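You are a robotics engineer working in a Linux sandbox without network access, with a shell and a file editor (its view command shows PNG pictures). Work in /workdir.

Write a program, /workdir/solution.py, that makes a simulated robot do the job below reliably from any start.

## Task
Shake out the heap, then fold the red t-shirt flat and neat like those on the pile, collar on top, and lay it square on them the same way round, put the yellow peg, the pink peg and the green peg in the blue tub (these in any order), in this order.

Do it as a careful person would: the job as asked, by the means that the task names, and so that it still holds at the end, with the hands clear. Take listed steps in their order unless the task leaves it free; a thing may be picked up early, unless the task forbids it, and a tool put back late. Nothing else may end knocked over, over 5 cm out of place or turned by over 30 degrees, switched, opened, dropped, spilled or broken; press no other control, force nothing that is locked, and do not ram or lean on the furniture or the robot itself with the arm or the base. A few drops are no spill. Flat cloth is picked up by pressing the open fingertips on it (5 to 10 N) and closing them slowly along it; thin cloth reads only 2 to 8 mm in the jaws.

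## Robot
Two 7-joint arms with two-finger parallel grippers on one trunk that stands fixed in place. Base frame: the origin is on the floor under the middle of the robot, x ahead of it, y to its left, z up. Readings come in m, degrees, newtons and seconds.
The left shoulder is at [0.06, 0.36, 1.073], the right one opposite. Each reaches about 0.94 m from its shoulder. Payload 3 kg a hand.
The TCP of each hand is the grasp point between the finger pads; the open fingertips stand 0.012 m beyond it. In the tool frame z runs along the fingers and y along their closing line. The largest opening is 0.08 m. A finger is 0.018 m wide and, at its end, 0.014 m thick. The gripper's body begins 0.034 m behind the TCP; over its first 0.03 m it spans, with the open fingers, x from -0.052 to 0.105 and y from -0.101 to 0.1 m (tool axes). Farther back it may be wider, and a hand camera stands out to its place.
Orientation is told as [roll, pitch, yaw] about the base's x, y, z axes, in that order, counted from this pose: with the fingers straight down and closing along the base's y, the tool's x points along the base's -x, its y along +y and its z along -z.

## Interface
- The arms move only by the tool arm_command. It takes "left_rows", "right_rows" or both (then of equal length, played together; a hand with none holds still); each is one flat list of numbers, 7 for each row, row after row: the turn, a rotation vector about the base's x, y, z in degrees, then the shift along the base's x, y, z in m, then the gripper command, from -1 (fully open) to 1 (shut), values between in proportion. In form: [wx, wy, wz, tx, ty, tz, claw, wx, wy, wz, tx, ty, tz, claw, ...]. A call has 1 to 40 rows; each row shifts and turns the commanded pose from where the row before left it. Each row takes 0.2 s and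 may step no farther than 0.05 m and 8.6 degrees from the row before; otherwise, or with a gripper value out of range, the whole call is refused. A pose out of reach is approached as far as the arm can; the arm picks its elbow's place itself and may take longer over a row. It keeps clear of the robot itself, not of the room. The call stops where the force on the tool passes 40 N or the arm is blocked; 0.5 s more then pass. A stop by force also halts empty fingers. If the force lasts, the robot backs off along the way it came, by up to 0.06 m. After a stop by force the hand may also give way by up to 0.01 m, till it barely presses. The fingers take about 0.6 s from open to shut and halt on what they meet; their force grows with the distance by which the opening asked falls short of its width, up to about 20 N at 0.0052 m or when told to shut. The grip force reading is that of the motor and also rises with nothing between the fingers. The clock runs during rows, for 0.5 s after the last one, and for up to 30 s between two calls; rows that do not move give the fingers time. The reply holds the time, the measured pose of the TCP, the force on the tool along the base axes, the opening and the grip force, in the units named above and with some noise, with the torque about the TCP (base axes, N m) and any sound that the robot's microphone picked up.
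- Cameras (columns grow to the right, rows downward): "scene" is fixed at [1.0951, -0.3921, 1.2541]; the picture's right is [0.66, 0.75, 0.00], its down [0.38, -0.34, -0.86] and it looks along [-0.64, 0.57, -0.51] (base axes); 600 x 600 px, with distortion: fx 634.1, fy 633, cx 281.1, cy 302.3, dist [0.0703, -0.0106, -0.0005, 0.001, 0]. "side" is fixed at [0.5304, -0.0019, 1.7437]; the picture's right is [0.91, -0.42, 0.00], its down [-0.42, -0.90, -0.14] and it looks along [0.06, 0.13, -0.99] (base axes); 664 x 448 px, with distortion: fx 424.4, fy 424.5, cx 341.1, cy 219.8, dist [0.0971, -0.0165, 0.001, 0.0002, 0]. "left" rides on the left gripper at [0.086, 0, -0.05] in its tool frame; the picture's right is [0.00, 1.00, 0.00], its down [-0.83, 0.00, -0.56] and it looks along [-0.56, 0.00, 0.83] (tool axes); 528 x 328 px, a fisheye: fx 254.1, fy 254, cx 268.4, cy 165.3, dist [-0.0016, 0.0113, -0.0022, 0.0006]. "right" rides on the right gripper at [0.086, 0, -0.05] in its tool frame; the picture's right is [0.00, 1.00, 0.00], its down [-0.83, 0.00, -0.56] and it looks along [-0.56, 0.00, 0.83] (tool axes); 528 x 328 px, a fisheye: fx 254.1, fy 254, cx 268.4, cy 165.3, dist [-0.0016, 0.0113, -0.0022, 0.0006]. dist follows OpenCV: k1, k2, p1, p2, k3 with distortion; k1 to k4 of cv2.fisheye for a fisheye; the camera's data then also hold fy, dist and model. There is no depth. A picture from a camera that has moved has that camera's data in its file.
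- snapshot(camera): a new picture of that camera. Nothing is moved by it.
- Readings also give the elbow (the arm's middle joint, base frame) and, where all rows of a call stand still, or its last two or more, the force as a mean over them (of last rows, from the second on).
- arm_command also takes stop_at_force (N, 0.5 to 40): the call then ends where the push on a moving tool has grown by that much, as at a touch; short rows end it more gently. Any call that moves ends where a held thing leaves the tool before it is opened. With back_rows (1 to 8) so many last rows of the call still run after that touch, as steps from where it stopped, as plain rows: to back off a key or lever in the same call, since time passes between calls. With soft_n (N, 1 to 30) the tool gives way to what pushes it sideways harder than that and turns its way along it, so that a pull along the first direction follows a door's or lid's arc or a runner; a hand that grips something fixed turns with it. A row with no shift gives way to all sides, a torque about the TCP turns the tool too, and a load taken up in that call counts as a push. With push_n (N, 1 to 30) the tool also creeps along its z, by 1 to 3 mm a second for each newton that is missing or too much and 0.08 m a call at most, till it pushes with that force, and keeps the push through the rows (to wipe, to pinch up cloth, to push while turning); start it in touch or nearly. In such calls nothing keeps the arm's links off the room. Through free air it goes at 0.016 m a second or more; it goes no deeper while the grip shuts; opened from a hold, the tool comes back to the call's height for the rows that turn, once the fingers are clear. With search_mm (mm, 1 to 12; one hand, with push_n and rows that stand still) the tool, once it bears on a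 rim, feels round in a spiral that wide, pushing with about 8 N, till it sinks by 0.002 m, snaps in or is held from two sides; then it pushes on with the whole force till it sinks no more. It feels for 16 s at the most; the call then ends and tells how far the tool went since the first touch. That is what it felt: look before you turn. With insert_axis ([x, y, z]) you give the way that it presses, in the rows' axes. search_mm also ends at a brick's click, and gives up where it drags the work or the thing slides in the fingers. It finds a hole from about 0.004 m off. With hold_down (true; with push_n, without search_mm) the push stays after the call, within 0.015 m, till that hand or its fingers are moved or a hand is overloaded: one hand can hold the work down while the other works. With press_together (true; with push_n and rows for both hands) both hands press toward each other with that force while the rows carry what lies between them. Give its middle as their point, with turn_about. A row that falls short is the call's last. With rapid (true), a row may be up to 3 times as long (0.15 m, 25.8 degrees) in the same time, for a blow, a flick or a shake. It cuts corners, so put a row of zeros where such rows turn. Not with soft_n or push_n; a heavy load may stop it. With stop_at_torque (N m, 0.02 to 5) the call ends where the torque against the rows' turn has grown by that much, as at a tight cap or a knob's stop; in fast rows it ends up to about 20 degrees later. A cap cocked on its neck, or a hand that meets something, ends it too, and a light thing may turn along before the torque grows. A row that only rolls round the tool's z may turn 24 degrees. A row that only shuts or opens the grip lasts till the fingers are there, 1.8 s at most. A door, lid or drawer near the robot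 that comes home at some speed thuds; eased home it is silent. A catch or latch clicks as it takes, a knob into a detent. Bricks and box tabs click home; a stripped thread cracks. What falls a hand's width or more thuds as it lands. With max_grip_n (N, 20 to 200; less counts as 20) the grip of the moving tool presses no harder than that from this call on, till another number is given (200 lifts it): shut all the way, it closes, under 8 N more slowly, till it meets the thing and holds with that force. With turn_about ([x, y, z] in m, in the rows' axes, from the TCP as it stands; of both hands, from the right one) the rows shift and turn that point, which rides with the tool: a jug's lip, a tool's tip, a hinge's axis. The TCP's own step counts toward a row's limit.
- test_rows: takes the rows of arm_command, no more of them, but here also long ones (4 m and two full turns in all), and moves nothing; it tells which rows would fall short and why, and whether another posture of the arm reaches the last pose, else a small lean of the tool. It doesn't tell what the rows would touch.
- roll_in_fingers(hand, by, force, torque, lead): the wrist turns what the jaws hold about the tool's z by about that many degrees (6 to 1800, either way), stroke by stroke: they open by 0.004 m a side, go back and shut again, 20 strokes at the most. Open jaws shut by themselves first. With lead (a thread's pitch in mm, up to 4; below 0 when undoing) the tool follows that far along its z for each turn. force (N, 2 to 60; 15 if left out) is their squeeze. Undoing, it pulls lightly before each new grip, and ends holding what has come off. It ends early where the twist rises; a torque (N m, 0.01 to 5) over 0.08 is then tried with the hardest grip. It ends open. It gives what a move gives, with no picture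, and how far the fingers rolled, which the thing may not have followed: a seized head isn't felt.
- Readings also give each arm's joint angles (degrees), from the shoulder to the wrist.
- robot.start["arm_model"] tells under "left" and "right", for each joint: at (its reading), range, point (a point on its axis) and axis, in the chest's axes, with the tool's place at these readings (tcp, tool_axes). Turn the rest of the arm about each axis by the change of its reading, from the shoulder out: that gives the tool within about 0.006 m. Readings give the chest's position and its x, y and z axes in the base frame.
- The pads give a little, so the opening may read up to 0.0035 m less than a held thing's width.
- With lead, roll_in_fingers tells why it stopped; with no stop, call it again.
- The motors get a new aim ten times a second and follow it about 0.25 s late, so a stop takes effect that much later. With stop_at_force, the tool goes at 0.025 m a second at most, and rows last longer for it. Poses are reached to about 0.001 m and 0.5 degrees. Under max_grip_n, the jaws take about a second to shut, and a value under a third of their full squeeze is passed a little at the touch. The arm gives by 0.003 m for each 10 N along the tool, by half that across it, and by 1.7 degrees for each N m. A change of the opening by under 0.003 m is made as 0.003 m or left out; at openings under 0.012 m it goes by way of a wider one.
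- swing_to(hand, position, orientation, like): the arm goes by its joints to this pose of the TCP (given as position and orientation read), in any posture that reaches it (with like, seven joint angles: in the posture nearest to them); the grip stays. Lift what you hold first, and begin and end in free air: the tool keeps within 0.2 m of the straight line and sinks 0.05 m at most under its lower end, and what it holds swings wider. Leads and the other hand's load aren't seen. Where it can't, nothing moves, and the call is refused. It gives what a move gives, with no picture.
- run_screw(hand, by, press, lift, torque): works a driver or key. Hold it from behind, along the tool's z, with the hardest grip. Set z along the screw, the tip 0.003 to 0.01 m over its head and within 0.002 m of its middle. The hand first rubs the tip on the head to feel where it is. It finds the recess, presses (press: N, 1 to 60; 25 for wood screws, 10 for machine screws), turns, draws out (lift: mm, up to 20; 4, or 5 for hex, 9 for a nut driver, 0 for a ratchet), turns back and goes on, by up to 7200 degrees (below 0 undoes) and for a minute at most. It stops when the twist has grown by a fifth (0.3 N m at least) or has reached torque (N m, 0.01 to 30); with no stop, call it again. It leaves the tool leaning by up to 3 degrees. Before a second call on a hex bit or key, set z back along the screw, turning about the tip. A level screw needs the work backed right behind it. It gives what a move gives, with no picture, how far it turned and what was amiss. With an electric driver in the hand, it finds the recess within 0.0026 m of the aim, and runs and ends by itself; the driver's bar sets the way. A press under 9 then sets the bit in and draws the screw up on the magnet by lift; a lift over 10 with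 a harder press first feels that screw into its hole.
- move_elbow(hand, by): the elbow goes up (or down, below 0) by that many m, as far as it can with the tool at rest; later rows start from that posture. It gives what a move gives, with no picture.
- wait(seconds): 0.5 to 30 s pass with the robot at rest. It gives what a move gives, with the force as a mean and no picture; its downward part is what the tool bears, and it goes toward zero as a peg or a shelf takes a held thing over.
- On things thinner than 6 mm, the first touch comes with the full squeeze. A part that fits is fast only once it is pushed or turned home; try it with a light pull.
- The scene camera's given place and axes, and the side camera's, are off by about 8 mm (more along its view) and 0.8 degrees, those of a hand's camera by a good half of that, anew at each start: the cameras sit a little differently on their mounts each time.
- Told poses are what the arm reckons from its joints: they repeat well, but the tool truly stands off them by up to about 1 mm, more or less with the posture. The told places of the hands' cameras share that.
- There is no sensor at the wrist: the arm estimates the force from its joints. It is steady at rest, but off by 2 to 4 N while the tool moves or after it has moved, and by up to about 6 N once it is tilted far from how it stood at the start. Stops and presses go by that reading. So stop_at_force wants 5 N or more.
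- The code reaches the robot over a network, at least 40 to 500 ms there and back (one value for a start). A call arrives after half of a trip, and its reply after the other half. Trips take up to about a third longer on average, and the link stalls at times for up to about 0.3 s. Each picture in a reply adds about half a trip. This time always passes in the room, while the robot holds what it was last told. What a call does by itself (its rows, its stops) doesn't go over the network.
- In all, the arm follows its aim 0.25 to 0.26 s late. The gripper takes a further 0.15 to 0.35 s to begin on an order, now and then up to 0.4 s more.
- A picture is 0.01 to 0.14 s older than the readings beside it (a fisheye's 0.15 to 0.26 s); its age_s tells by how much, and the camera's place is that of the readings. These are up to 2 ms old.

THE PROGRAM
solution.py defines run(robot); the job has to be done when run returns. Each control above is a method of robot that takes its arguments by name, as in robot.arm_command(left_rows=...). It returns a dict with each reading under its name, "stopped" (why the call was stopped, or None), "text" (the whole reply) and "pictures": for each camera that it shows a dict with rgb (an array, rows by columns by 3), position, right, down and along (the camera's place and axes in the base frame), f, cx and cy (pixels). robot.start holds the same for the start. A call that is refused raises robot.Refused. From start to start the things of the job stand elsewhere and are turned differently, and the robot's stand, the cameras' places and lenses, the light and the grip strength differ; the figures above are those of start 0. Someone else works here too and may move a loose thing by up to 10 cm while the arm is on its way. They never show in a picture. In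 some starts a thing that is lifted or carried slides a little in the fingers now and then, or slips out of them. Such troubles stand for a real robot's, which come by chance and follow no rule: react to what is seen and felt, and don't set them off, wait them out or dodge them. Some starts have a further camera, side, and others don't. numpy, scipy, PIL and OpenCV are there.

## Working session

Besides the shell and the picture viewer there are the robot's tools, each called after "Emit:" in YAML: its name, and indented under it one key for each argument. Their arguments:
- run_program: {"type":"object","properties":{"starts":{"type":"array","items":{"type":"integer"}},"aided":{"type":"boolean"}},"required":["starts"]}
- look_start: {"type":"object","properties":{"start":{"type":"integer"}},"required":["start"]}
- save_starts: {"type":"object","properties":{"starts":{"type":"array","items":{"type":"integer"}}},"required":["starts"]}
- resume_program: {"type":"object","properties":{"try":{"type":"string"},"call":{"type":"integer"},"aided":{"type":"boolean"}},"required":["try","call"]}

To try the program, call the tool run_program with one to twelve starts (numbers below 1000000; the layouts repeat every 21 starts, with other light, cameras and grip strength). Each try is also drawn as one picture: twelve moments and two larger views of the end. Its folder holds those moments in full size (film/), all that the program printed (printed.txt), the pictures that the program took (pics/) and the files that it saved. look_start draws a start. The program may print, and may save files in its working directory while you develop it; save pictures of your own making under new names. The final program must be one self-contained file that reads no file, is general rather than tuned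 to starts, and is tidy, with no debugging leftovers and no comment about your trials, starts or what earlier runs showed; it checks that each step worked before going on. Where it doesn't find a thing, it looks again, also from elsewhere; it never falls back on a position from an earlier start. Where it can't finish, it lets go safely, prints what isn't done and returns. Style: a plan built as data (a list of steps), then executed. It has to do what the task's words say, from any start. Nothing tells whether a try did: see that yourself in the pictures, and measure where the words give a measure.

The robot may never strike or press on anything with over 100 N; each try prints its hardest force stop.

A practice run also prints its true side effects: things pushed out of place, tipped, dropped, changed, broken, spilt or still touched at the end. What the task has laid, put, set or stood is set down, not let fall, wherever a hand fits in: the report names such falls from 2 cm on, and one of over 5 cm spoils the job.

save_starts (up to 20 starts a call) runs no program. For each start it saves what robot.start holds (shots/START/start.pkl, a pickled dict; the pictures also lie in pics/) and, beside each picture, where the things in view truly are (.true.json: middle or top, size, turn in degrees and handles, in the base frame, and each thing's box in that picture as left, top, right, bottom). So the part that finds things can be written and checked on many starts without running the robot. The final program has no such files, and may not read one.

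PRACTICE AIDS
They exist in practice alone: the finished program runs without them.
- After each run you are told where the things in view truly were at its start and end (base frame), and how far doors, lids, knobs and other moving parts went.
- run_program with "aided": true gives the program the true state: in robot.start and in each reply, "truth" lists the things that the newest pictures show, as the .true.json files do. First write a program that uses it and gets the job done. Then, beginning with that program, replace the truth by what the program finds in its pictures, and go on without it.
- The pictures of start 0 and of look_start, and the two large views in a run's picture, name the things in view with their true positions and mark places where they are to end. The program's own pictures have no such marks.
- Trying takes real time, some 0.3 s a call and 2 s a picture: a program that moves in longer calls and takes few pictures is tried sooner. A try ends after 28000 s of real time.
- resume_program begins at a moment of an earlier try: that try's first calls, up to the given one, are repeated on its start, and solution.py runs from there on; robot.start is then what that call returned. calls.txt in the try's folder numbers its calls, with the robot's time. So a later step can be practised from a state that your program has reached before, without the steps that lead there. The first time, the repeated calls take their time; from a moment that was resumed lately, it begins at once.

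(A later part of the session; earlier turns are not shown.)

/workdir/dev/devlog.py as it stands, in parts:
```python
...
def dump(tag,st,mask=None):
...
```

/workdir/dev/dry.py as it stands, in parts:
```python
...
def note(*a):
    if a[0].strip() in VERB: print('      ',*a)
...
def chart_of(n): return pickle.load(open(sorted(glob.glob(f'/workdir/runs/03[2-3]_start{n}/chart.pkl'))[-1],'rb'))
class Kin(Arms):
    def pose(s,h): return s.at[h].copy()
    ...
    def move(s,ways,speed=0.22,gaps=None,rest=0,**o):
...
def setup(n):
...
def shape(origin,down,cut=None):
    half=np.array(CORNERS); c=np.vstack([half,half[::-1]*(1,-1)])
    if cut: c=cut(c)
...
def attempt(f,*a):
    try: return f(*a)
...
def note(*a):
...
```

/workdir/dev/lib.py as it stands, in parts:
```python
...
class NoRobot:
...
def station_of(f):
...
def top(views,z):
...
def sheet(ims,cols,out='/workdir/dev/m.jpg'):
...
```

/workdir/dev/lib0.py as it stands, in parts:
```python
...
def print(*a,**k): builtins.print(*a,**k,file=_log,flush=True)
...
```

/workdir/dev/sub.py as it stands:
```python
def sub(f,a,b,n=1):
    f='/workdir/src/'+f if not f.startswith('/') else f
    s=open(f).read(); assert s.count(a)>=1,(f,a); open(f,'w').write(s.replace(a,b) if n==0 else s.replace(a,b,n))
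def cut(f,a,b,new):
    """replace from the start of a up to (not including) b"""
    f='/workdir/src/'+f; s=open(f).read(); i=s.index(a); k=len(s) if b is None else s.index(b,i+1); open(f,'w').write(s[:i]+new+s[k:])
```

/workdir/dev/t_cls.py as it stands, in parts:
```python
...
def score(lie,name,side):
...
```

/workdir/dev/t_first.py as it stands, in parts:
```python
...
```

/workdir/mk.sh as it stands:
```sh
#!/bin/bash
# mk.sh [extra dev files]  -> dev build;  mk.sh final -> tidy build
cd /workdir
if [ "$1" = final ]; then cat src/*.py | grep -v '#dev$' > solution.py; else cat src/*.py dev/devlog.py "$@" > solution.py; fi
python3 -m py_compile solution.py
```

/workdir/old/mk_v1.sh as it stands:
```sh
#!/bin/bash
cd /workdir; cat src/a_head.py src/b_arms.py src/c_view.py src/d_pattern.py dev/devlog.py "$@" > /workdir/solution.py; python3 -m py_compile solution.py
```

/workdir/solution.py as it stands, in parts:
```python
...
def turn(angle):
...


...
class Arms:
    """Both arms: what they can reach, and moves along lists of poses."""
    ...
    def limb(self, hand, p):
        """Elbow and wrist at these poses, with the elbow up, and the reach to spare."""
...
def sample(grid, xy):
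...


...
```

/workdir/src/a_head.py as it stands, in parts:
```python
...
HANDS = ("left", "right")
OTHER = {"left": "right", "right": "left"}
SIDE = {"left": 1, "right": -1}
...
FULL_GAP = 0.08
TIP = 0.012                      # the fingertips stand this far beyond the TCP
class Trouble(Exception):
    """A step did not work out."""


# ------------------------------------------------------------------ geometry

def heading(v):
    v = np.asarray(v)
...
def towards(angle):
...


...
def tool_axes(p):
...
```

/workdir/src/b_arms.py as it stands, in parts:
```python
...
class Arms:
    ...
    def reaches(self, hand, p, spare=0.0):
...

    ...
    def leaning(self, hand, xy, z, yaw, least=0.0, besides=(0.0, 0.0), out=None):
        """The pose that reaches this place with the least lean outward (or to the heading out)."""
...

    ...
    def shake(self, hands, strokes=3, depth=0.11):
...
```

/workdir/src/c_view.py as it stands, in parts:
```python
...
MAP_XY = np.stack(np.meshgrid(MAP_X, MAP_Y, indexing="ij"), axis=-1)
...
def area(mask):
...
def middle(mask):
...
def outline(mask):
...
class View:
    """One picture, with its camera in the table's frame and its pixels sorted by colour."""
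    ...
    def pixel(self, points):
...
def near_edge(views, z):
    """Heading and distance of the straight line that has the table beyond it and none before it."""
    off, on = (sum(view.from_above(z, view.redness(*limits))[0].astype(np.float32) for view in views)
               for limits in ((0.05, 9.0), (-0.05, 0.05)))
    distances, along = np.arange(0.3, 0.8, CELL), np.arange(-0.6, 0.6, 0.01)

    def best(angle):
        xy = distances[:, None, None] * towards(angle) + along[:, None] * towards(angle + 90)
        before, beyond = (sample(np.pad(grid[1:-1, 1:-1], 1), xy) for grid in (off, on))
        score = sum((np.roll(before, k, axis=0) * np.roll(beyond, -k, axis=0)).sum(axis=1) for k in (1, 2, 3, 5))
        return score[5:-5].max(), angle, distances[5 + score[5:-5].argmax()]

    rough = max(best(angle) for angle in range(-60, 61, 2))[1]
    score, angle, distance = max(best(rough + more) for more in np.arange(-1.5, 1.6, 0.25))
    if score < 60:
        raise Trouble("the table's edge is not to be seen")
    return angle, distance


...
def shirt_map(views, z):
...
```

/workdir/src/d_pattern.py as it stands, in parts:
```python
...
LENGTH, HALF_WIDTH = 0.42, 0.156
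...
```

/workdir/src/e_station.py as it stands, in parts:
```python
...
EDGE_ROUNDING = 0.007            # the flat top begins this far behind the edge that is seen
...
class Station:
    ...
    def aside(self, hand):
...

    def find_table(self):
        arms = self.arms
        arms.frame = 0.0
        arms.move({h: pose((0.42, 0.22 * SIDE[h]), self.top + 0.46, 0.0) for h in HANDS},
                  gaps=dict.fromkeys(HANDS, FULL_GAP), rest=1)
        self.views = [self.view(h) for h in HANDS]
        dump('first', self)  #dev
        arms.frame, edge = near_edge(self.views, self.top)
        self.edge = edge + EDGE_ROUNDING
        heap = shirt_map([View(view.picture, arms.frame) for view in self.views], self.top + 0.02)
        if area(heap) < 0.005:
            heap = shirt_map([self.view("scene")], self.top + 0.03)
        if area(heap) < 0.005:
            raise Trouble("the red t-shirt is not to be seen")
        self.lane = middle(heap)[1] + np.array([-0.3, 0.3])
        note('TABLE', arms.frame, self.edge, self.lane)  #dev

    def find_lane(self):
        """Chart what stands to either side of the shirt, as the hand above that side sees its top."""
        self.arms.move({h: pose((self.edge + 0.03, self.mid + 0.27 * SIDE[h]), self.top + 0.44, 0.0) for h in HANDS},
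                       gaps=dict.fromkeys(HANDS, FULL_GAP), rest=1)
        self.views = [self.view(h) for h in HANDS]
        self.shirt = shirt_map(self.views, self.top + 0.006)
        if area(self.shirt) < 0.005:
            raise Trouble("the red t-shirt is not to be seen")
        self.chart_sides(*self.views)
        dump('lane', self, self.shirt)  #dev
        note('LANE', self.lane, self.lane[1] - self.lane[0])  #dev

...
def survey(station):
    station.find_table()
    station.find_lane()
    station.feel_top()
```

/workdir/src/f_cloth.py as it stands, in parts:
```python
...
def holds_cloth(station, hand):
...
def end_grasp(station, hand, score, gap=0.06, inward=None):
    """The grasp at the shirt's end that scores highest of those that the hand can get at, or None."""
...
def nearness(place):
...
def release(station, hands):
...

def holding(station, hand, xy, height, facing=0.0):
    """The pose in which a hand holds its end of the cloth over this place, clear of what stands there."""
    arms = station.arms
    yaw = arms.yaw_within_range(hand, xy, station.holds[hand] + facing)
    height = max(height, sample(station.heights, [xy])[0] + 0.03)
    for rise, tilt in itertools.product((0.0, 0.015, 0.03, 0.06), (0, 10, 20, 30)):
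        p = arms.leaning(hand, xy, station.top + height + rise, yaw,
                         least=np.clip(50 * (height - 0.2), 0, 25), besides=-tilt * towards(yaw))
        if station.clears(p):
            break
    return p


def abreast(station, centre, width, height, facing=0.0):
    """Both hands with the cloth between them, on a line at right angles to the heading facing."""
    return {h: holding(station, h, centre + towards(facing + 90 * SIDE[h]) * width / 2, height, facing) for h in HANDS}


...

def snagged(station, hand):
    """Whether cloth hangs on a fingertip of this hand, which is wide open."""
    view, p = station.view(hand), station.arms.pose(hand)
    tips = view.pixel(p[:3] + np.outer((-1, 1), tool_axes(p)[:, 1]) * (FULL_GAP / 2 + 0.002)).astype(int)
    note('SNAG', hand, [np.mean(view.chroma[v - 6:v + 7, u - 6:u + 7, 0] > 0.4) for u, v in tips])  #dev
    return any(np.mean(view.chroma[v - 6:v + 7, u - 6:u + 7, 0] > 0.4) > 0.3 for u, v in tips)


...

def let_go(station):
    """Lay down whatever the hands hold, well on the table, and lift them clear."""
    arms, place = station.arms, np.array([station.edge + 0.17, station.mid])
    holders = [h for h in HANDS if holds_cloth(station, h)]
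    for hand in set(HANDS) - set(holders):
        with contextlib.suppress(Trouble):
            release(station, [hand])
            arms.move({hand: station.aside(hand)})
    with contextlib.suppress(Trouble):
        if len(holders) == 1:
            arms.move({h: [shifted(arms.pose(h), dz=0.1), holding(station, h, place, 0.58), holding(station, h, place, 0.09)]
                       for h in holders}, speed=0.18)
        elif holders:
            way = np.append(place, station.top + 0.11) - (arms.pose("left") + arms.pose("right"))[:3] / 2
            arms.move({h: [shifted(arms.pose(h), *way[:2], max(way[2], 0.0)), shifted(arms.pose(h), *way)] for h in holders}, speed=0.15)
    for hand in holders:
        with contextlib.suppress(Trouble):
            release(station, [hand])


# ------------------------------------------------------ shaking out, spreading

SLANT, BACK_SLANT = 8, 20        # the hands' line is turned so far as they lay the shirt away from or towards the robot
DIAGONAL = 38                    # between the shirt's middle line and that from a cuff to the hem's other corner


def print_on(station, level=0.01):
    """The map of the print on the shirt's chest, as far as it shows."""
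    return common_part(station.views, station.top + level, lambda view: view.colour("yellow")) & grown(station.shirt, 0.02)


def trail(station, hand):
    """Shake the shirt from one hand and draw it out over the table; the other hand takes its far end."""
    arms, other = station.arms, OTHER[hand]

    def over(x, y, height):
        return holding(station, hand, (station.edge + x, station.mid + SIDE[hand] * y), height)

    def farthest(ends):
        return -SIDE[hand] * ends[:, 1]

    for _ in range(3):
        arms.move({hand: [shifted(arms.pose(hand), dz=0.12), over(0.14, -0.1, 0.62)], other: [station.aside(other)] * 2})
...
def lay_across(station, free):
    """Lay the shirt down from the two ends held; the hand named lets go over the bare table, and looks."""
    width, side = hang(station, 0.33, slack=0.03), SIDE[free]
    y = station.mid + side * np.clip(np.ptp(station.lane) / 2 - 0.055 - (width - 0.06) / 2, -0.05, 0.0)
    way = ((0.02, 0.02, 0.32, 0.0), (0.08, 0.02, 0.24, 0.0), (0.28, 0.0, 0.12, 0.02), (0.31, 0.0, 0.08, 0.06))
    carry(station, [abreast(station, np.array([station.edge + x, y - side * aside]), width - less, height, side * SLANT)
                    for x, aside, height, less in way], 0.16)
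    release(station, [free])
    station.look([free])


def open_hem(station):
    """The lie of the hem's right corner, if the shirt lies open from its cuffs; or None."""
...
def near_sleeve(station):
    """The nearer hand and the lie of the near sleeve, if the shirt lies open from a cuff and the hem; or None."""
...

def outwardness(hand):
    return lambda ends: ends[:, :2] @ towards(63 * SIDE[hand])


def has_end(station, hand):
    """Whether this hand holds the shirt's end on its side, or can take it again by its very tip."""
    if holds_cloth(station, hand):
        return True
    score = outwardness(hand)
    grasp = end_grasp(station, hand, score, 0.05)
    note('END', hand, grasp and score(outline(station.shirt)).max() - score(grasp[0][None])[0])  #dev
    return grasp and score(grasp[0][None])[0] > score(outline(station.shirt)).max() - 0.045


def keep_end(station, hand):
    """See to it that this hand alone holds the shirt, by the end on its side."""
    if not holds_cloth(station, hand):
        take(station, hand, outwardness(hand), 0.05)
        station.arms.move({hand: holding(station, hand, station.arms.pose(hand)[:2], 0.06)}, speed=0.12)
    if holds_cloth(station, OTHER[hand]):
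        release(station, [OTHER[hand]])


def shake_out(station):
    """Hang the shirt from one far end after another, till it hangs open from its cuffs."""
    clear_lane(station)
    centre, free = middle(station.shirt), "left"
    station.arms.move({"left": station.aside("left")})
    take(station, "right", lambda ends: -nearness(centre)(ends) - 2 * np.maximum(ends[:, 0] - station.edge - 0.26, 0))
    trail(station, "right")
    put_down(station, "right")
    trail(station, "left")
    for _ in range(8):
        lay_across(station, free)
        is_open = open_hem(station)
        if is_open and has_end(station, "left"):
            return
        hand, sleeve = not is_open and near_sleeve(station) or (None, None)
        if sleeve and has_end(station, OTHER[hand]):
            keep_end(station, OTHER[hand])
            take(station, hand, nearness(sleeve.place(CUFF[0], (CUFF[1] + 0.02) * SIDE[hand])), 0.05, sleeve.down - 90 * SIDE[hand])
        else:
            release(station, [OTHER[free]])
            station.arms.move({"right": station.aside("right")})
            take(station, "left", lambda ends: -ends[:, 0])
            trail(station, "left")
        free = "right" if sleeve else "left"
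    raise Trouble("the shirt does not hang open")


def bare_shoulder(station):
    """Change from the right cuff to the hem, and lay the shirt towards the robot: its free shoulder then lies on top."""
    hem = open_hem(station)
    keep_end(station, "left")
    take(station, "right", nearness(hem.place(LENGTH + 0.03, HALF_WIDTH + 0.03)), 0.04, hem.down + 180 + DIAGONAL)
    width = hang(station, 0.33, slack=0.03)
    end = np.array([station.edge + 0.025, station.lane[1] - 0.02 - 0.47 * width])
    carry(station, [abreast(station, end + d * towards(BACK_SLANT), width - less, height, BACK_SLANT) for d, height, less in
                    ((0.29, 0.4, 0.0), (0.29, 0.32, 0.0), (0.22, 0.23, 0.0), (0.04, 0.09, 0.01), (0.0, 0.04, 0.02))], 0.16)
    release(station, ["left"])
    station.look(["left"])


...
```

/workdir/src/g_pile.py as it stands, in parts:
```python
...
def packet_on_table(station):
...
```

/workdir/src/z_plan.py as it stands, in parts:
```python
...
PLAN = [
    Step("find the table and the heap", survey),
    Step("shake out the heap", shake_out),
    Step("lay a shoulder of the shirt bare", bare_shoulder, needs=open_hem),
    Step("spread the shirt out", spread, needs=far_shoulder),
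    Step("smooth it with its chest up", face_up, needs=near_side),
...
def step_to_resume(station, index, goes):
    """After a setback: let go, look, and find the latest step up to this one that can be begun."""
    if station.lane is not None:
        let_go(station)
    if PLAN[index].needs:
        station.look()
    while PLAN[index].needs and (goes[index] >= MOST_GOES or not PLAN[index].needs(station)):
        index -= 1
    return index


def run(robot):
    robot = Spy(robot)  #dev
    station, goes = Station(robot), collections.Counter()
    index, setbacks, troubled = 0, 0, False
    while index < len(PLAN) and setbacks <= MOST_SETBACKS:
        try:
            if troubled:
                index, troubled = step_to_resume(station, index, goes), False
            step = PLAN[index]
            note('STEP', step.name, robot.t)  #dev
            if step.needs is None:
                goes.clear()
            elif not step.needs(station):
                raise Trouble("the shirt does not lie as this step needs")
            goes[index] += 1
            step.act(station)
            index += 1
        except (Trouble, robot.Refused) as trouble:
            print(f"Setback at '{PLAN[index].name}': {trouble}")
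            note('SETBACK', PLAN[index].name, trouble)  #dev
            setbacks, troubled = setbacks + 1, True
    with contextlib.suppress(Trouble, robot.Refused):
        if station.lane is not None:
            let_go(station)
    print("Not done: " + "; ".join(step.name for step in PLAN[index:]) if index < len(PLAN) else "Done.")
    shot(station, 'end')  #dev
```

View /workdir/dev/m.jpg

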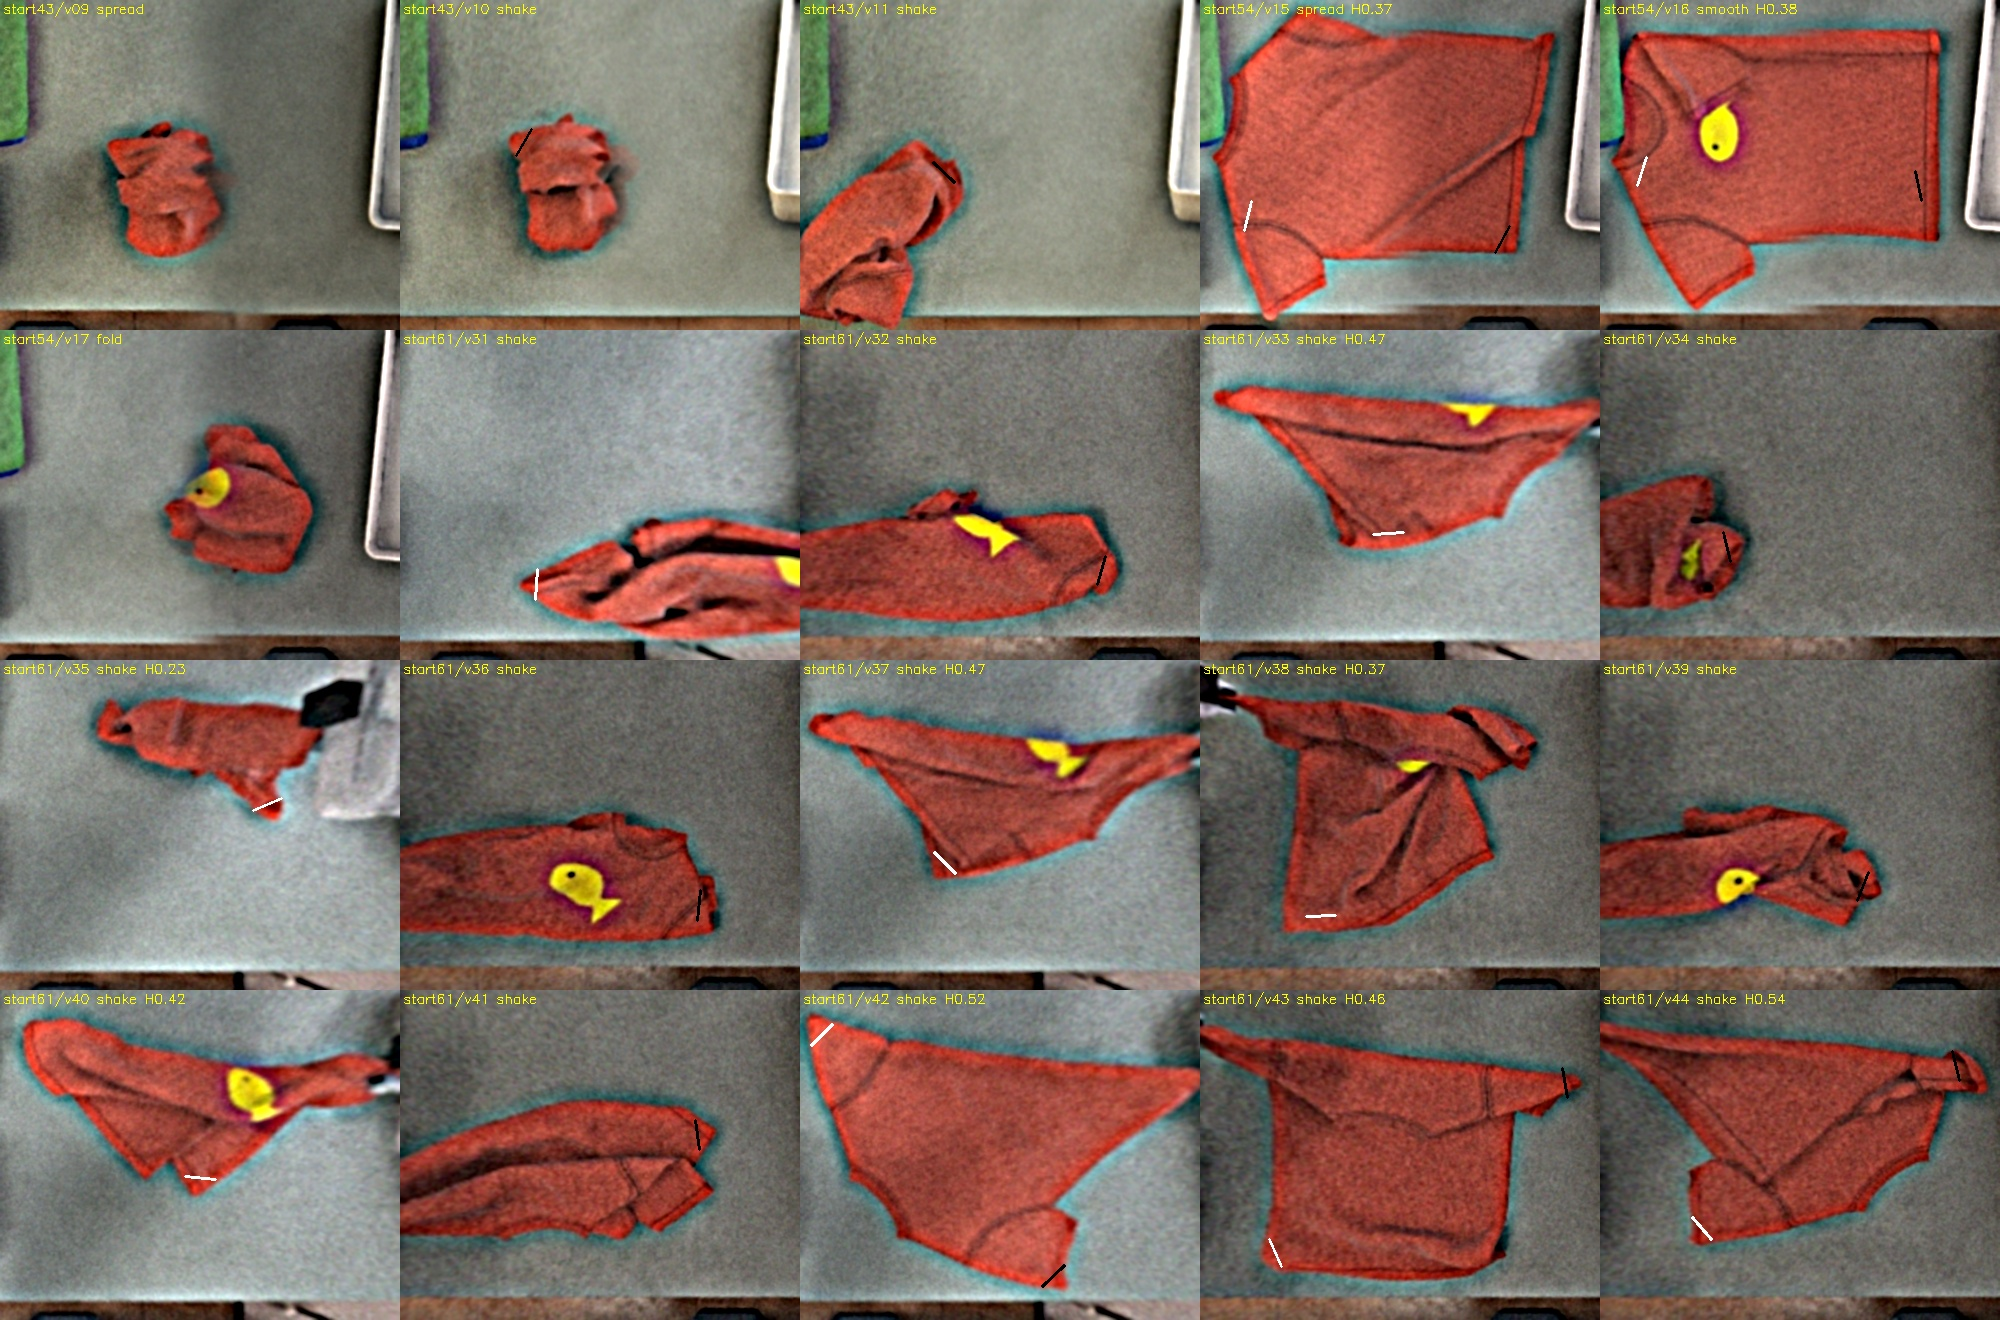

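```bash
cd /workdir && cat > /tmp/a.py <<'E'
import glob,re,numpy as np
R=[]
for d in sorted(glob.glob('runs/04[1235]_start*')):
    L=[l for l in open(d+'/log.txt').read().split('\n') if l.startswith('  #') or l.startswith('STEP')]; step=''
    pf=lambda l:{h:(float(g),float(n)) for h,g,n in re.findall(r' ([LR])\[[^]]*\]\[[^]]*\]F\[[^]]*\] ([-\d.]+)mm ([-\d.]+)N',l)}
    for i,l in enumerate(L):
        if l.startswith('STEP'): step=' '.join(l.split()[1:3])
        if "'push_n'" in l and 'stopped' not in l and not step.startswith('bring'):
            for h,(g,n) in pf(l).items():
                nx=[pf(m)[h] for m in L[i+1:i+8] if h in pf(m)][:3]
                if g>1.6: R.append((n,g,d[5:],step,h,nx))
R.sort(); print(len(R),np.percentile([r[0] for r in R],[1,3,5,10,25,50,75]))
for r in R[:22]: print(r)
print('slips:'); [print(r) for r in R if any(0<=g<1.0 for g,n in r[5][:2])]
E
python3 /tmp/a.py
```

```text
846 [ 3.     4.135  4.825  6.55  10.3   19.7   29.875]
(2.0, 5.3, '043_start39', 'fold its', 'L', [(3.4, 21.2), (3.4, 21.1), (3.4, 21.1)])
(2.4, 7.0, '041_start4', 'fold its', 'L', [(4.0, 20.2), (4.0, 20.2), (4.0, 20.4)])
(2.5, 7.1, '041_start18', 'fold its', 'L', [(3.7, 27.0), (3.7, 26.7), (3.7, 26.7)])
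(2.6, 6.8, '045_start55', 'fold its', 'R', [(3.4, 26.7), (3.4, 27.4), (3.4, 27.1)])
(2.7, 7.6, '043_start39', 'fold its', 'R', [(3.4, 18.8), (3.4, 18.9), (3.4, 19.1)])
(2.8, 5.4, '041_start18', 'shake out', 'L', [(3.7, 27.1), (3.7, 27.2), (3.7, 27.3)])
(2.8, 7.4, '045_start54', 'fold its', 'R', [(0.0, 12.5), (40.0, 0.0), (40.0, 0.1)])
(2.9, 7.5, '041_start12', 'fold its', 'L', [(4.1, 26.8), (4.1, 27.0), (4.1, 26.9)])
(3.0, 6.5, '041_start7', 'fold its', 'L', [(3.7, 25.5), (3.7, 25.3), (3.7, 25.9)])
(3.0, 6.7, '042_start6', 'shake out', 'L', [(6.3, 2.0), (6.3, 2.3), (4.4, 19.9)])
(3.1, 7.1, '041_start0', 'shake out', 'R', [(4.4, 19.9), (4.4, 19.9), (4.4, 20.1)])
(3.2, 6.8, '045_start44', 'fold its', 'R', [(3.4, 34.4), (3.4, 33.8), (3.4, 33.9)])
(3.2, 8.5, '041_start20', 'fold its', 'R', [(1.9, 14.2), (1.9, 14.4), (1.9, 14.8)])
(3.4, 7.1, '042_start3', 'fold its', 'R', [(3.2, 38.1), (3.2, 37.6), (3.2, 37.8)])
(3.4, 7.4, '041_start15', 'shake out', 'R', [(7.0, 2.5), (6.9, 2.3), (6.9, 2.4)])
(3.4, 8.1, '043_start28', 'fold its', 'R', [(3.7, 22.0), (3.7, 22.8), (3.7, 22.7)])
(3.5, 7.4, '041_start18', 'fold its', 'R', [(3.0, 24.6), (2.9, 24.7), (2.9, 24.8)])
(3.6, 3.0, '045_start55', 'lay a', 'R', [(3.0, 2.6), (3.0, 2.6), (3.0, 2.5)])
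(3.6, 6.2, '041_start20', 'fold its', 'L', [(3.8, 20.1), (3.8, 20.2), (3.8, 20.4)])
(3.6, 7.8, '041_start12', 'fold its', 'R', [(3.5, 23.5), (3.5, 23.6), (3.5, 24.1)])
(3.7, 6.3, '042_start11', 'fold its', 'R', [(3.2, 34.9), (3.2, 35.0), (3.2, 35.0)])
(3.7, 6.8, '041_start2', 'fold its', 'L', [(3.8, 37.2), (3.8, 37.2), (3.8, 37.1)])
slips:
(2.8, 7.4, '045_start54', 'fold its', 'R', [(0.0, 12.5), (40.0, 0.0), (40.0, 0.1)])
```

```bash
cd /workdir && cat > /tmp/p.py <<'E'
exec(open('/workdir/dev/sub.py').read())
f='f_cloth.py'
cut(f,'def outwardness(hand):','def keep_end(station, hand):','''def outwardness(hand):
    return lambda ends: ends @ towards(63 * SIDE[hand])


def hem_corner(hem):
    return nearness(hem.place(LENGTH + 0.03, HALF_WIDTH + 0.03))


def gets_tip(station, hand, score):
    """Whether the hand can get at the very end that scores highest."""
    grasp = end_grasp(station, hand, score, 0.05)
    note('END', hand, grasp and score(outline(station.shirt)).max() - score(grasp[0][None, :2])[0])  #dev
    return grasp and score(grasp[0][None, :2])[0] > score(outline(station.shirt)).max() - 0.045


def has_end(station, hand):
    return holds_cloth(station, hand) or gets_tip(station, hand, outwardness(hand))


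''')
sub(f,'''        is_open = open_hem(station)
        if is_open and has_end(station, "left"):
            return
        hand, sleeve = not is_open and near_sleeve(station) or (None, None)
''','''        hem = open_hem(station)
        if hem and has_end(station, "left") and (free == "right" or gets_tip(station, "right", hem_corner(hem))):
            return
        hand, sleeve = not hem and near_sleeve(station) or (None, None)
''')
sub(f,'''nearness(hem.place(LENGTH + 0.03, HALF_WIDTH + 0.03)), 0.04, hem.down''','''hem_corner(hem), 0.04, hem.down''')
sub(f,'''    for hand in holders:
        with contextlib.suppress(Trouble):
            release(station, [hand])
''','''    for hand in holders:
        with contextlib.suppress(Trouble):
            release(station, [hand])


def snagged(station, hand):
    """Whether cloth hangs on a fingertip of this hand, which is wide open."""
    view, p = station.view(hand), station.arms.pose(hand)
    tips = view.pixel(p[:3] + np.outer((-1, 1), tool_axes(p)[:, 1]) * (FULL_GAP / 2 + 0.002)).astype(int)
    return any(np.mean(view.chroma[v - 6:v + 7, u - 6:u + 7, 0] > 0.4) > 0.3 for u, v in tips)


def free_hands(station):
    """Let go; and where the shirt has caught on a finger, set it down on the table and shake the finger out of it."""
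    arms, place = station.arms, np.array([station.edge + 0.17, station.mid])
    let_go(station)
    arms.move({h: station.aside(h) for h in HANDS}, gaps=dict.fromkeys(HANDS, FULL_GAP), rest=3)
    for hand in HANDS:
        for yaw in (-90, -30, -150):
            if not snagged(station, hand):
                break
            note('SNAG', hand)  #dev
            arms.move({hand: [arms.leaning(hand, place, station.top + height, yaw * SIDE[hand]) for height in (0.55, 0.2)]},
                      gaps={hand: 0.03})
            arms.shake([hand])
            arms.move({hand: station.aside(hand)}, gaps={hand: FULL_GAP}, rest=3)
''')
s=open('/workdir/src/'+f).read(); i=s.index('def snagged'); k=s.index('def let_go'); open('/workdir/src/'+f,'w').write(s[:i]+s[k:])
f='z_plan.py'
sub(f,'''    if station.lane is not None:
        let_go(station)
    if PLAN[index].needs:''','''    if station.lane is not None:
        free_hands(station)
    if PLAN[index].needs:''')
sub(f,'''        if station.lane is not None:
            let_go(station)
    print(''','''        if station.lane is not None:
            free_hands(station)
    print(''')
f='c_view.py'
sub(f,'''    """Heading and distance of the straight line that has the table beyond it and none before it."""''',
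'''    """Heading and distance of the straight line that has the table beyond it and none before it, or None."""''')
sub(f,'''    if score < 60:
        raise Trouble("the table's edge is not to be seen")
    return angle, distance
''','''    return (angle, distance) if score >= 60 else None
''')
f='e_station.py'
cut(f,'    def find_table(self):','    def find_lane(self):','''    def find_table(self):
        """Find the table's edge, which sets the frame, and the heap; look from other places if either is missing."""
        arms = self.arms
        for x, y, height in ((0.42, 0.22, 0.46), (0.36, 0.3, 0.52), (0.5, 0.28, 0.5)):
            arms.frame = 0.0
            arms.move({h: pose((x, y * SIDE[h]), self.top + height, 0.0) for h in HANDS},
                      gaps=dict.fromkeys(HANDS, FULL_GAP), rest=1)
            self.views = [self.view(h) for h in HANDS]
            dump('first', self)  #dev
            line = near_edge(self.views, self.top)
            if line is None:
                continue
            arms.frame, self.edge = line[0], line[1] + EDGE_ROUNDING
            heap = shirt_map([View(view.picture, arms.frame) for view in self.views], self.top + 0.02)
            if area(heap) < 0.005:
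                heap = shirt_map([self.view("scene")], self.top + 0.03)
            if area(heap) >= 0.005:
                return middle(heap)
        raise Trouble("the table with the red t-shirt is not to be seen")

''')
sub(f,'''    station.find_table()
    station.find_lane()
''','''    y = station.find_table()[1]
    note('TABLE', station.arms.frame, station.edge, y)  #dev
    for hand in HANDS:
        if not station.arms.reaches(hand, pose((station.edge + 0.07, y + 0.05 * SIDE[hand]), station.top + TIP, -90 * SIDE[hand])):
            raise Hopeless(f"the table stands too far from the {hand} arm to fold with both hands")
    station.lane = y + np.array([-0.3, 0.3])
    station.find_lane()
''')
sub('a_head.py','''    """A step did not work out."""
''','''    """A step did not work out."""


class Hopeless(Trouble):
    """Trying again can't help."""
''')
sub('z_plan.py','''            setbacks, troubled = setbacks + 1, True
''','''            if isinstance(trouble, Hopeless):
                break
            setbacks, troubled = setbacks + 1, True
''')
E
python3 /tmp/p.py; grep -n "^def snagged\|^def shake_off\|^def let_go\|^def free_hands" src/f_cloth.py; sed -n 40,200p dev/dry.py
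```

```text
139:def let_go(station):
159:def snagged(station, hand):
166:def free_hands(station):
    for k,v in s0.things.items(): st.chart(k,*v)
    st.heap=s0.shirt; st.lane=s0.lane
    a.true=np.max([rect_map(*st.T[k])*np.float32(h) for k,h in(('washing basket',.09),('blue tub',.05),('folded green t-shirt',.042)) if k in st.T],axis=0)
    a.at={h:st.lookout(h) for h in HANDS}
    def look(hands=HANDS): a.move({h:st.lookout(h) for h in hands},gaps=dict.fromkeys(hands,FULL_GAP))
    st.look=look
    return st
def shape(origin,down,cut=None):
    half=np.array(CORNERS); c=np.vstack([half,half[::-1]*(1,-1)])
    if cut: c=cut(c)
    m=np.zeros(MAP_XY.shape[:2],np.uint8); return cv2.fillPoly(m,[np.round(cell_of(Lie(None,origin,down).place(*c.T))).astype(np.int32)],1)>0
def print_on(st,level=0): return st.chest
def flat(st,x,y,down,up):
    st.shirt=shape((x,y),down); st.chest=(np.linalg.norm(MAP_XY-Lie(None,(x,y),down).place(.15,0),axis=2)<0.03)&up
def attempt(f,*a):
    try: return f(*a)
    except Trouble as e: print('    TROUBLE',f.__name__,e)
def cloth(st,rng):
    a=st.arms
    for free in HANDS:
      for hand in HANDS:
        st.holds={'left':-90,'right':90}; a.gap={h:0.0 for h in HANDS}; a.at=abreast(st,np.array([st.edge+.14,st.mid]),0.4,0.1); a.span=0.5
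        lay_across(st,free); held=OTHER[free]; c=a.at[held][:2]-0.2*towards(90+SLANT)*SIDE[held]+0.01*towards(SLANT); down=SLANT+SIDE[hand]*(52.8-rng.normal(8,5))
        o=c-turn(down)[:2,:2]@(0.265,-0.047*SIDE[hand])+rng.normal(0,0.006,2)
        st.shirt=shape(o,down)&((MAP_XY-c)@towards(SLANT)<0.01); f=near_sleeve(st)
        if not f or f[0]!=hand: print('    no sleeve',hand,f); continue
        sleeve=f[1]; attempt(keep_end,st,OTHER[hand])
        attempt(take,st, hand, nearness(sleeve.place(CUFF[0], (CUFF[1] + 0.02) * SIDE[hand])), 0.05, sleeve.down - 90 * SIDE[hand])
        if a.gap[hand]==0: hang(st,0.33,0.03)
    st.holds={'left':-90,'right':90}; a.gap={h:0.0 for h in HANDS}; a.at=abreast(st,np.array([st.edge+.14,st.mid]),0.4,0.1); a.span=0.48
    lay_across(st,'right')
    c=a.at['left'][:2]-0.205*towards(90+SLANT); o=c+towards(SLANT)*(0.42-0.275)+rng.normal(0,0.006,2)
    st.shirt=shape(o,180+SLANT,lambda c:np.maximum(c,(0.14,-9)))&(MAP_XY[...,0]>0.4); st.chest=st.shirt&False
    a.span=0.52
    if open_hem(st): attempt(bare_shoulder,st)
    else: print('    no hem')
    c=a.at['right'][:2]+0.24*towards(90+BACK_SLANT); down=BACK_SLANT-127+rng.normal(0,4)
    o=c-turn(down)[:2,:2]@(0.265,-0.047)+rng.normal(0,0.006,2)
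    st.shirt=shape(o,down)&((MAP_XY-c)@towards(BACK_SLANT)>-0.01); a.span=0.37
    if far_shoulder(st): attempt(spread,st)
    else: print('    no shoulder',down); return
    for up,x in((False,0.225),(True,0.235)):
        y=a.lay[0]+0.404-a.lay[1]/2+rng.normal(0,0.008); flat(st,st.edge+x+rng.normal(0,0.01),y,-90+rng.normal(0,4),up)
        st.shirt&=MAP_XY[...,0]<st.edge+x+0.16
        a.at={h:st.lookout(h) for h in HANDS}
        if not up:
            a.span=0.37; keep=st.look
            def look(hands=HANDS): keep(hands); st.shirt=st.shirt&False
            st.look=look; attempt(face_up,st); st.look=keep
        elif fold_line(st) is None: print('    no fold line',y)
        else: a.span=0.38; attempt(fold_sides,st)
    try: c=strip_place(st)
    except Trouble: return
    globals()['strip_shape']=lambda st:(c+rng.normal(0,0.006,2),65+rng.normal(0,2),STRIP_SIZE); attempt(fold_in_half,st)
_note=note
def note(*a):
    if a[0]=='LAY': cur.arms.lay=a[1:3]
    if a[0]=='PACKET PLACE': cur.packet=a[1]
    _note(*a)
if __name__=='__main__':
  for n in map(int,sys.argv[1:]):
    cur=st=setup(n); print(n,'lane',st.lane,'edge %.3f top %.3f frame %.1f'%(st.edge,st.top,st.arms.frame)); cloth(st,np.random.default_rng(n))
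```

```bash
cd /workdir && sed -i 's/station.edge + 0.07, y + 0.05 \* SIDE\[hand\])/station.edge + 0.12, y + 0.05 * SIDE[hand])/' src/e_station.py && python3 - <<'E'
s=open('dev/dry.py').read()
s=s.replace("lay_across(st,free); held=OTHER[free]; c=a.at[held][:2]-0.2*towards(90+SLANT)*SIDE[held]+0.01*towards(SLANT); down=SLANT+","lay_across(st,free); SL=SIDE[free]*SLANT; held=OTHER[free]; c=a.at[held][:2]-0.2*towards(90+SL)*SIDE[held]+0.01*towards(SL); down=SL+")
s=s.replace("((MAP_XY-c)@towards(SLANT)<0.01); f=near","((MAP_XY-c)@towards(SL)<0.01); f=near")
s=s.replace("        sleeve=f[1]; attempt","        if not has_end(st,OTHER[hand]): print('    no end',free,hand); continue\n        sleeve=f[1]; attempt")
a=s.index("    st.holds={'left':-90,'right':90}; a.gap={h:0.0 for h in HANDS}; a.at=abreast(st,np.array([st.edge+.14,st.mid]),0.4,0.1); a.span=0.48"); b=s.index("    c=a.at['right'][:2]+0.24")
s=s[:a]+'''    for free in HANDS:
        st.holds={'left':-90,'right':90}; a.gap={h:0.0 for h in HANDS}; a.at=abreast(st,np.array([st.edge+.14,st.mid]),0.4,0.1); a.span=0.5
        lay_across(st,free); SL=SIDE[free]*SLANT; held=OTHER[free]
        c=a.at[held][:2]-0.21*towards(90+SL)*SIDE[held]; o=c+towards(SL)*(0.42-0.285)+rng.normal(0,0.004,2)
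        st.shirt=shape(o,180+SL,lambda c:np.maximum(c,(0.11,-9)))&(MAP_XY[...,0]>0.4); st.chest=st.shirt&False
        a.span=0.52; hem=open_hem(st)
        if not hem: print('    no hem',free)
        elif not has_end(st,'left'): print('    no cuff')
        elif free=='left' and not gets_tip(st,'right',hem_corner(hem)): print('    no corner')
        else: attempt(bare_shoulder,st)
'''+s[b:]
open('dev/dry.py','w').write(s)
E
(python3 dev/dry.py 0 1 2 3 4 5 6 7 8 10 > /tmp/d1.txt 2>&1 & python3 dev/dry.py 11 12 13 14 15 17 18 19 20 > /tmp/d2.txt 2>&1; wait); cat /tmp/d1.txt /tmp/d2.txt | cut -c1-190
```

```text
0 lane [-0.366  0.096] edge 0.521 top 0.741 frame -0.8
    ! ['cloth', 'lay_across', 'carry'] {'hit right': ((-0.011), 3, ((0.85), (-0.37), (0.83), (98.0), (2.08), (-0.02)))}
    ! ['cloth', 'lay_across', 'carry'] {'hit right': ((-0.011), 3, ((0.85), (-0.37), (0.83), (98.0), (2.08), (-0.02)))}
    ! ['attempt', 'keep_end', 'release'] {'hit right': ((-0.003), 0, ((0.86), (-0.37), (0.84), (98.0), (2.5), (-0.02)))}
    no end right left
    ! ['cloth', 'lay_across', 'carry'] {'hit right': ((-0.011), 3, ((0.85), (-0.37), (0.83), (98.0), (2.08), (-0.02)))}
    ! ['bare_shoulder', 'keep_end', 'release'] {'hit right': ((-0.003), 0, ((0.86), (-0.37), (0.84), (98.0), (2.5), (-0.02)))}
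1 lane [-0.33   0.132] edge 0.515 top 0.740 frame 0.2
2 lane [-0.396  0.136] edge 0.519 top 0.740 frame 0.0
3 lane [-0.346  0.184] edge 0.513 top 0.740 frame 0.0
4 lane [-0.328  0.168] edge 0.517 top 0.740 frame 0.0
    no end right left
    ! ['take', 'pinch_ends', 'pinch'] {'hit left': ((-0.017), 2, ((0.81), (0.14), (0.76), (-119.14), (11.69), (20.96)))}
    ! ['take', 'pinch_ends', 'pinch'] {'hit left': ((-0.029), 0, ((0.81), (0.14), (0.75), (-119.14), (11.69), (20.96)))}
5 lane [-0.246  0.196] edge 0.521 top 0.740 frame 0.0
6 lane [-0.366  0.138] edge 0.515 top 0.741 frame 0.8
7 lane [-0.312  0.224] edge 0.519 top 0.740 frame -0.2
8 lane [-0.296  0.204] edge 0.517 top 0.740 frame 0.0
10 lane [-0.232  0.24 ] edge 0.517 top 0.740 frame 0.0
11 lane [-0.376  0.116] edge 0.521 top 0.741 frame -0.2
12 lane [-0.34   0.126] edge 0.511 top 0.740 frame -0.5
13 lane [-0.307  0.222] edge 0.511 top 0.740 frame 0.0
14 lane [-0.348  0.156] edge 0.515 top 0.740 frame 0.0
15 lane [-0.176  0.232] edge 0.515 top 0.740 frame 0.0
17 lane [-0.274  0.238] edge 0.517 top 0.740 frame 0.0
18 lane [-0.35   0.112] edge 0.511 top 0.740 frame 0.0
    no corner
19 lane [-0.282  0.266] edge 0.517 top 0.740 frame 0.8
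20 lane [-0.378  0.146] edge 0.517 top 0.740 frame 0.5
    no end right left
```

```bash
cd /workdir && cat > /tmp/a.py <<'E'
exec(open('/workdir/dev/dry.py').read().split("if __name__")[0])
ims=[]
for n in (0,4,12,18):
    st=setup(n); s0=station_of(glob.glob(f'/workdir/runs/03[2-3]_start{n}/v02*.pkl')[0]); im=top(s0.views,st.top+0.06)
    for m,c in ((st.heights>0,(0,200,255)),(st.arms.true>0,(255,0,255))): cv2.drawContours(im,cv2.findContours(m.astype(np.uint8),cv2.RETR_LIST,cv2.CHAIN_APPROX_NONE)[0],-1,c,1)
    ims.append(im[50:400,60:650][::-1,::-1].copy())
sheet(ims,2)
E
python3 /tmp/a.py
```

```text
(no output)
```

View /workdir/dev/m.jpg

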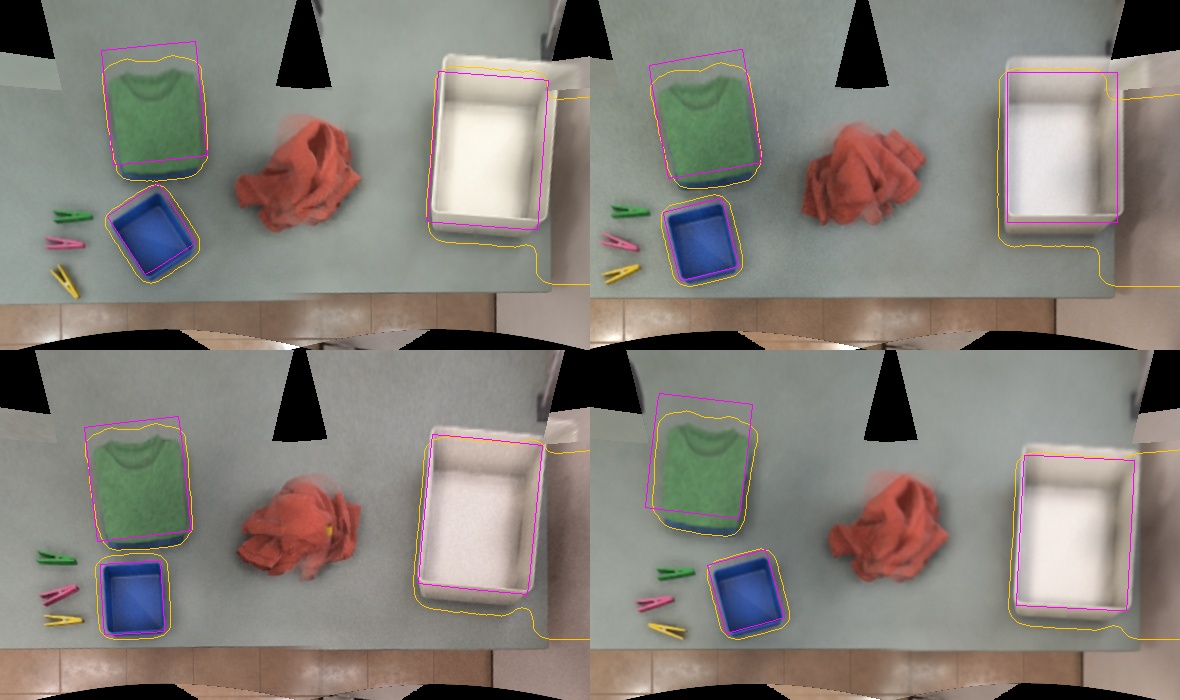

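```bash
cd /workdir && cat > /tmp/p.py <<'E'
exec(open('/workdir/dev/sub.py').read())
f='f_cloth.py'
sub(f,"def holding(station, hand, xy, height, facing=0.0):","def holding(station, hand, xy, height, facing=0.0, margin=0.0):")
sub(f,"height = max(height, sample(station.heights, [xy])[0] + 0.03)","height = max(height, sample(station.heights, xy + margin * towards(np.arange(0, 360, 45))).max() + 0.03)")
sub(f,"def abreast(station, centre, width, height, facing=0.0):","def abreast(station, centre, width, height, facing=0.0, margin=0.0):")
sub(f,"* width / 2, height, facing) for h in HANDS}","* width / 2, height, facing, margin) for h in HANDS}")
sub(f,"width - less, height, side * SLANT)","width - less, height, side * SLANT, 0.02)")
E
python3 /tmp/p.py; python3 dev/dry.py 0 15 | cut -c1-170; cat dev/few.py; ./mk.sh dev/few.py; python3 -m pyflakes solution.py 2>&1 | head
cat > /tmp/a.py <<'E'
exec(open('/workdir/dev/dry.py').read().split("if __name__")[0])
for n in (0,2,9,16,19):
    d=chart_of(n); a=Arms(NoRobot()); a.frame=d['frame']; y=(turn(-a.frame)@d['truth']['small red t-shirt']['centre'])[1]
    print(n,d['frame'],y,[ (bool(a.reaches(h,pose((d['edge']+0.12,y+0.05*SIDE[h]),0.752,-90*SIDE[h]))), a.limb(h,pose((d['edge']+0.12,y+0.05*SIDE[h]),0.752,-90*SIDE[h]))[2].round(3)) for h in HANDS])
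E
python3 /tmp/a.py
```

```text
0 lane [-0.366  0.096] edge 0.521 top 0.741 frame -0.8
    no end right left
15 lane [-0.176  0.232] edge 0.515 top 0.740 frame 0.0
MOST_SETBACKS=3
python3.13: No module named pyflakes
0 -0.75 -0.10291133042592757 [(True, np.float64(0.069)), (True, np.float64(0.172))]
2 0.0 -0.11 [(True, np.float64(0.07)), (True, np.float64(0.171))]
9 -45.25 -0.00584472239224565 [(False, np.float64(-0.091)), (True, np.float64(0.408))]
16 -45.0 -0.009192388155425169 [(False, np.float64(-0.093)), (True, np.float64(0.406))]
19 0.75 -0.020038863078961258 [(True, np.float64(0.125)), (True, np.float64(0.134))]
```

```bash
cd /workdir && python3 dev/t_first.py 042 043 045 | tail -31 | tr '\n' ';' | cut -c1-1500; cat > /tmp/a.py <<'E'
exec(open('/workdir/dev/lib.py').read())
for f in ('46/v12','50/v15','61/v18','61/v54'):
    st=station_of(f'runs/045_start{f}_look.pkl'); st.shirt=shirt_map(st.views,st.top+0.006); print(f,packet_on_table(st))
E
echo; python3 /tmp/a.py
```

```text
042_start0 *left open;042_start11 *none *none *left open;042_start13 *none *left open;042_start14 *none *left open;042_start15 *left open;042_start17 *open;042_start18 *left open;042_start19 *open;042_start3 *left open;042_start5 *right open;042_start6 *left open;042_start8 *open;043_start21 *left open;043_start28 *none *none *none *right open;043_start29 *right none *right none *none *left open;043_start34 *left open *left open;043_start35 *left open;043_start36 *left open;043_start38 *none *left open;043_start39 *left open;045_start43 *right open *open *open;045_start44 *none right open *open;045_start46 *open *none *none *left open;045_start50 *none none *left open *none;045_start52 *open;045_start54 *right none none *none *left open *open *right right right open *left open;045_start55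 *left open;045_start60 *left open;045_start61 *left none *left none *right open *none *none *left none *none *right none left *left open;045_start62 *left open *left open;Counter({(False, 'open'): 31, (True, 'left'): 28, (True, 'none'): 18, (True, 'open'): 9, (True, 'right'): 9, (False, 'none'): 9, (False, 'right'): 3, (False, 'left'): 1});

46/v12 True
50/v15 True
61/v18 True
61/v54 True
```

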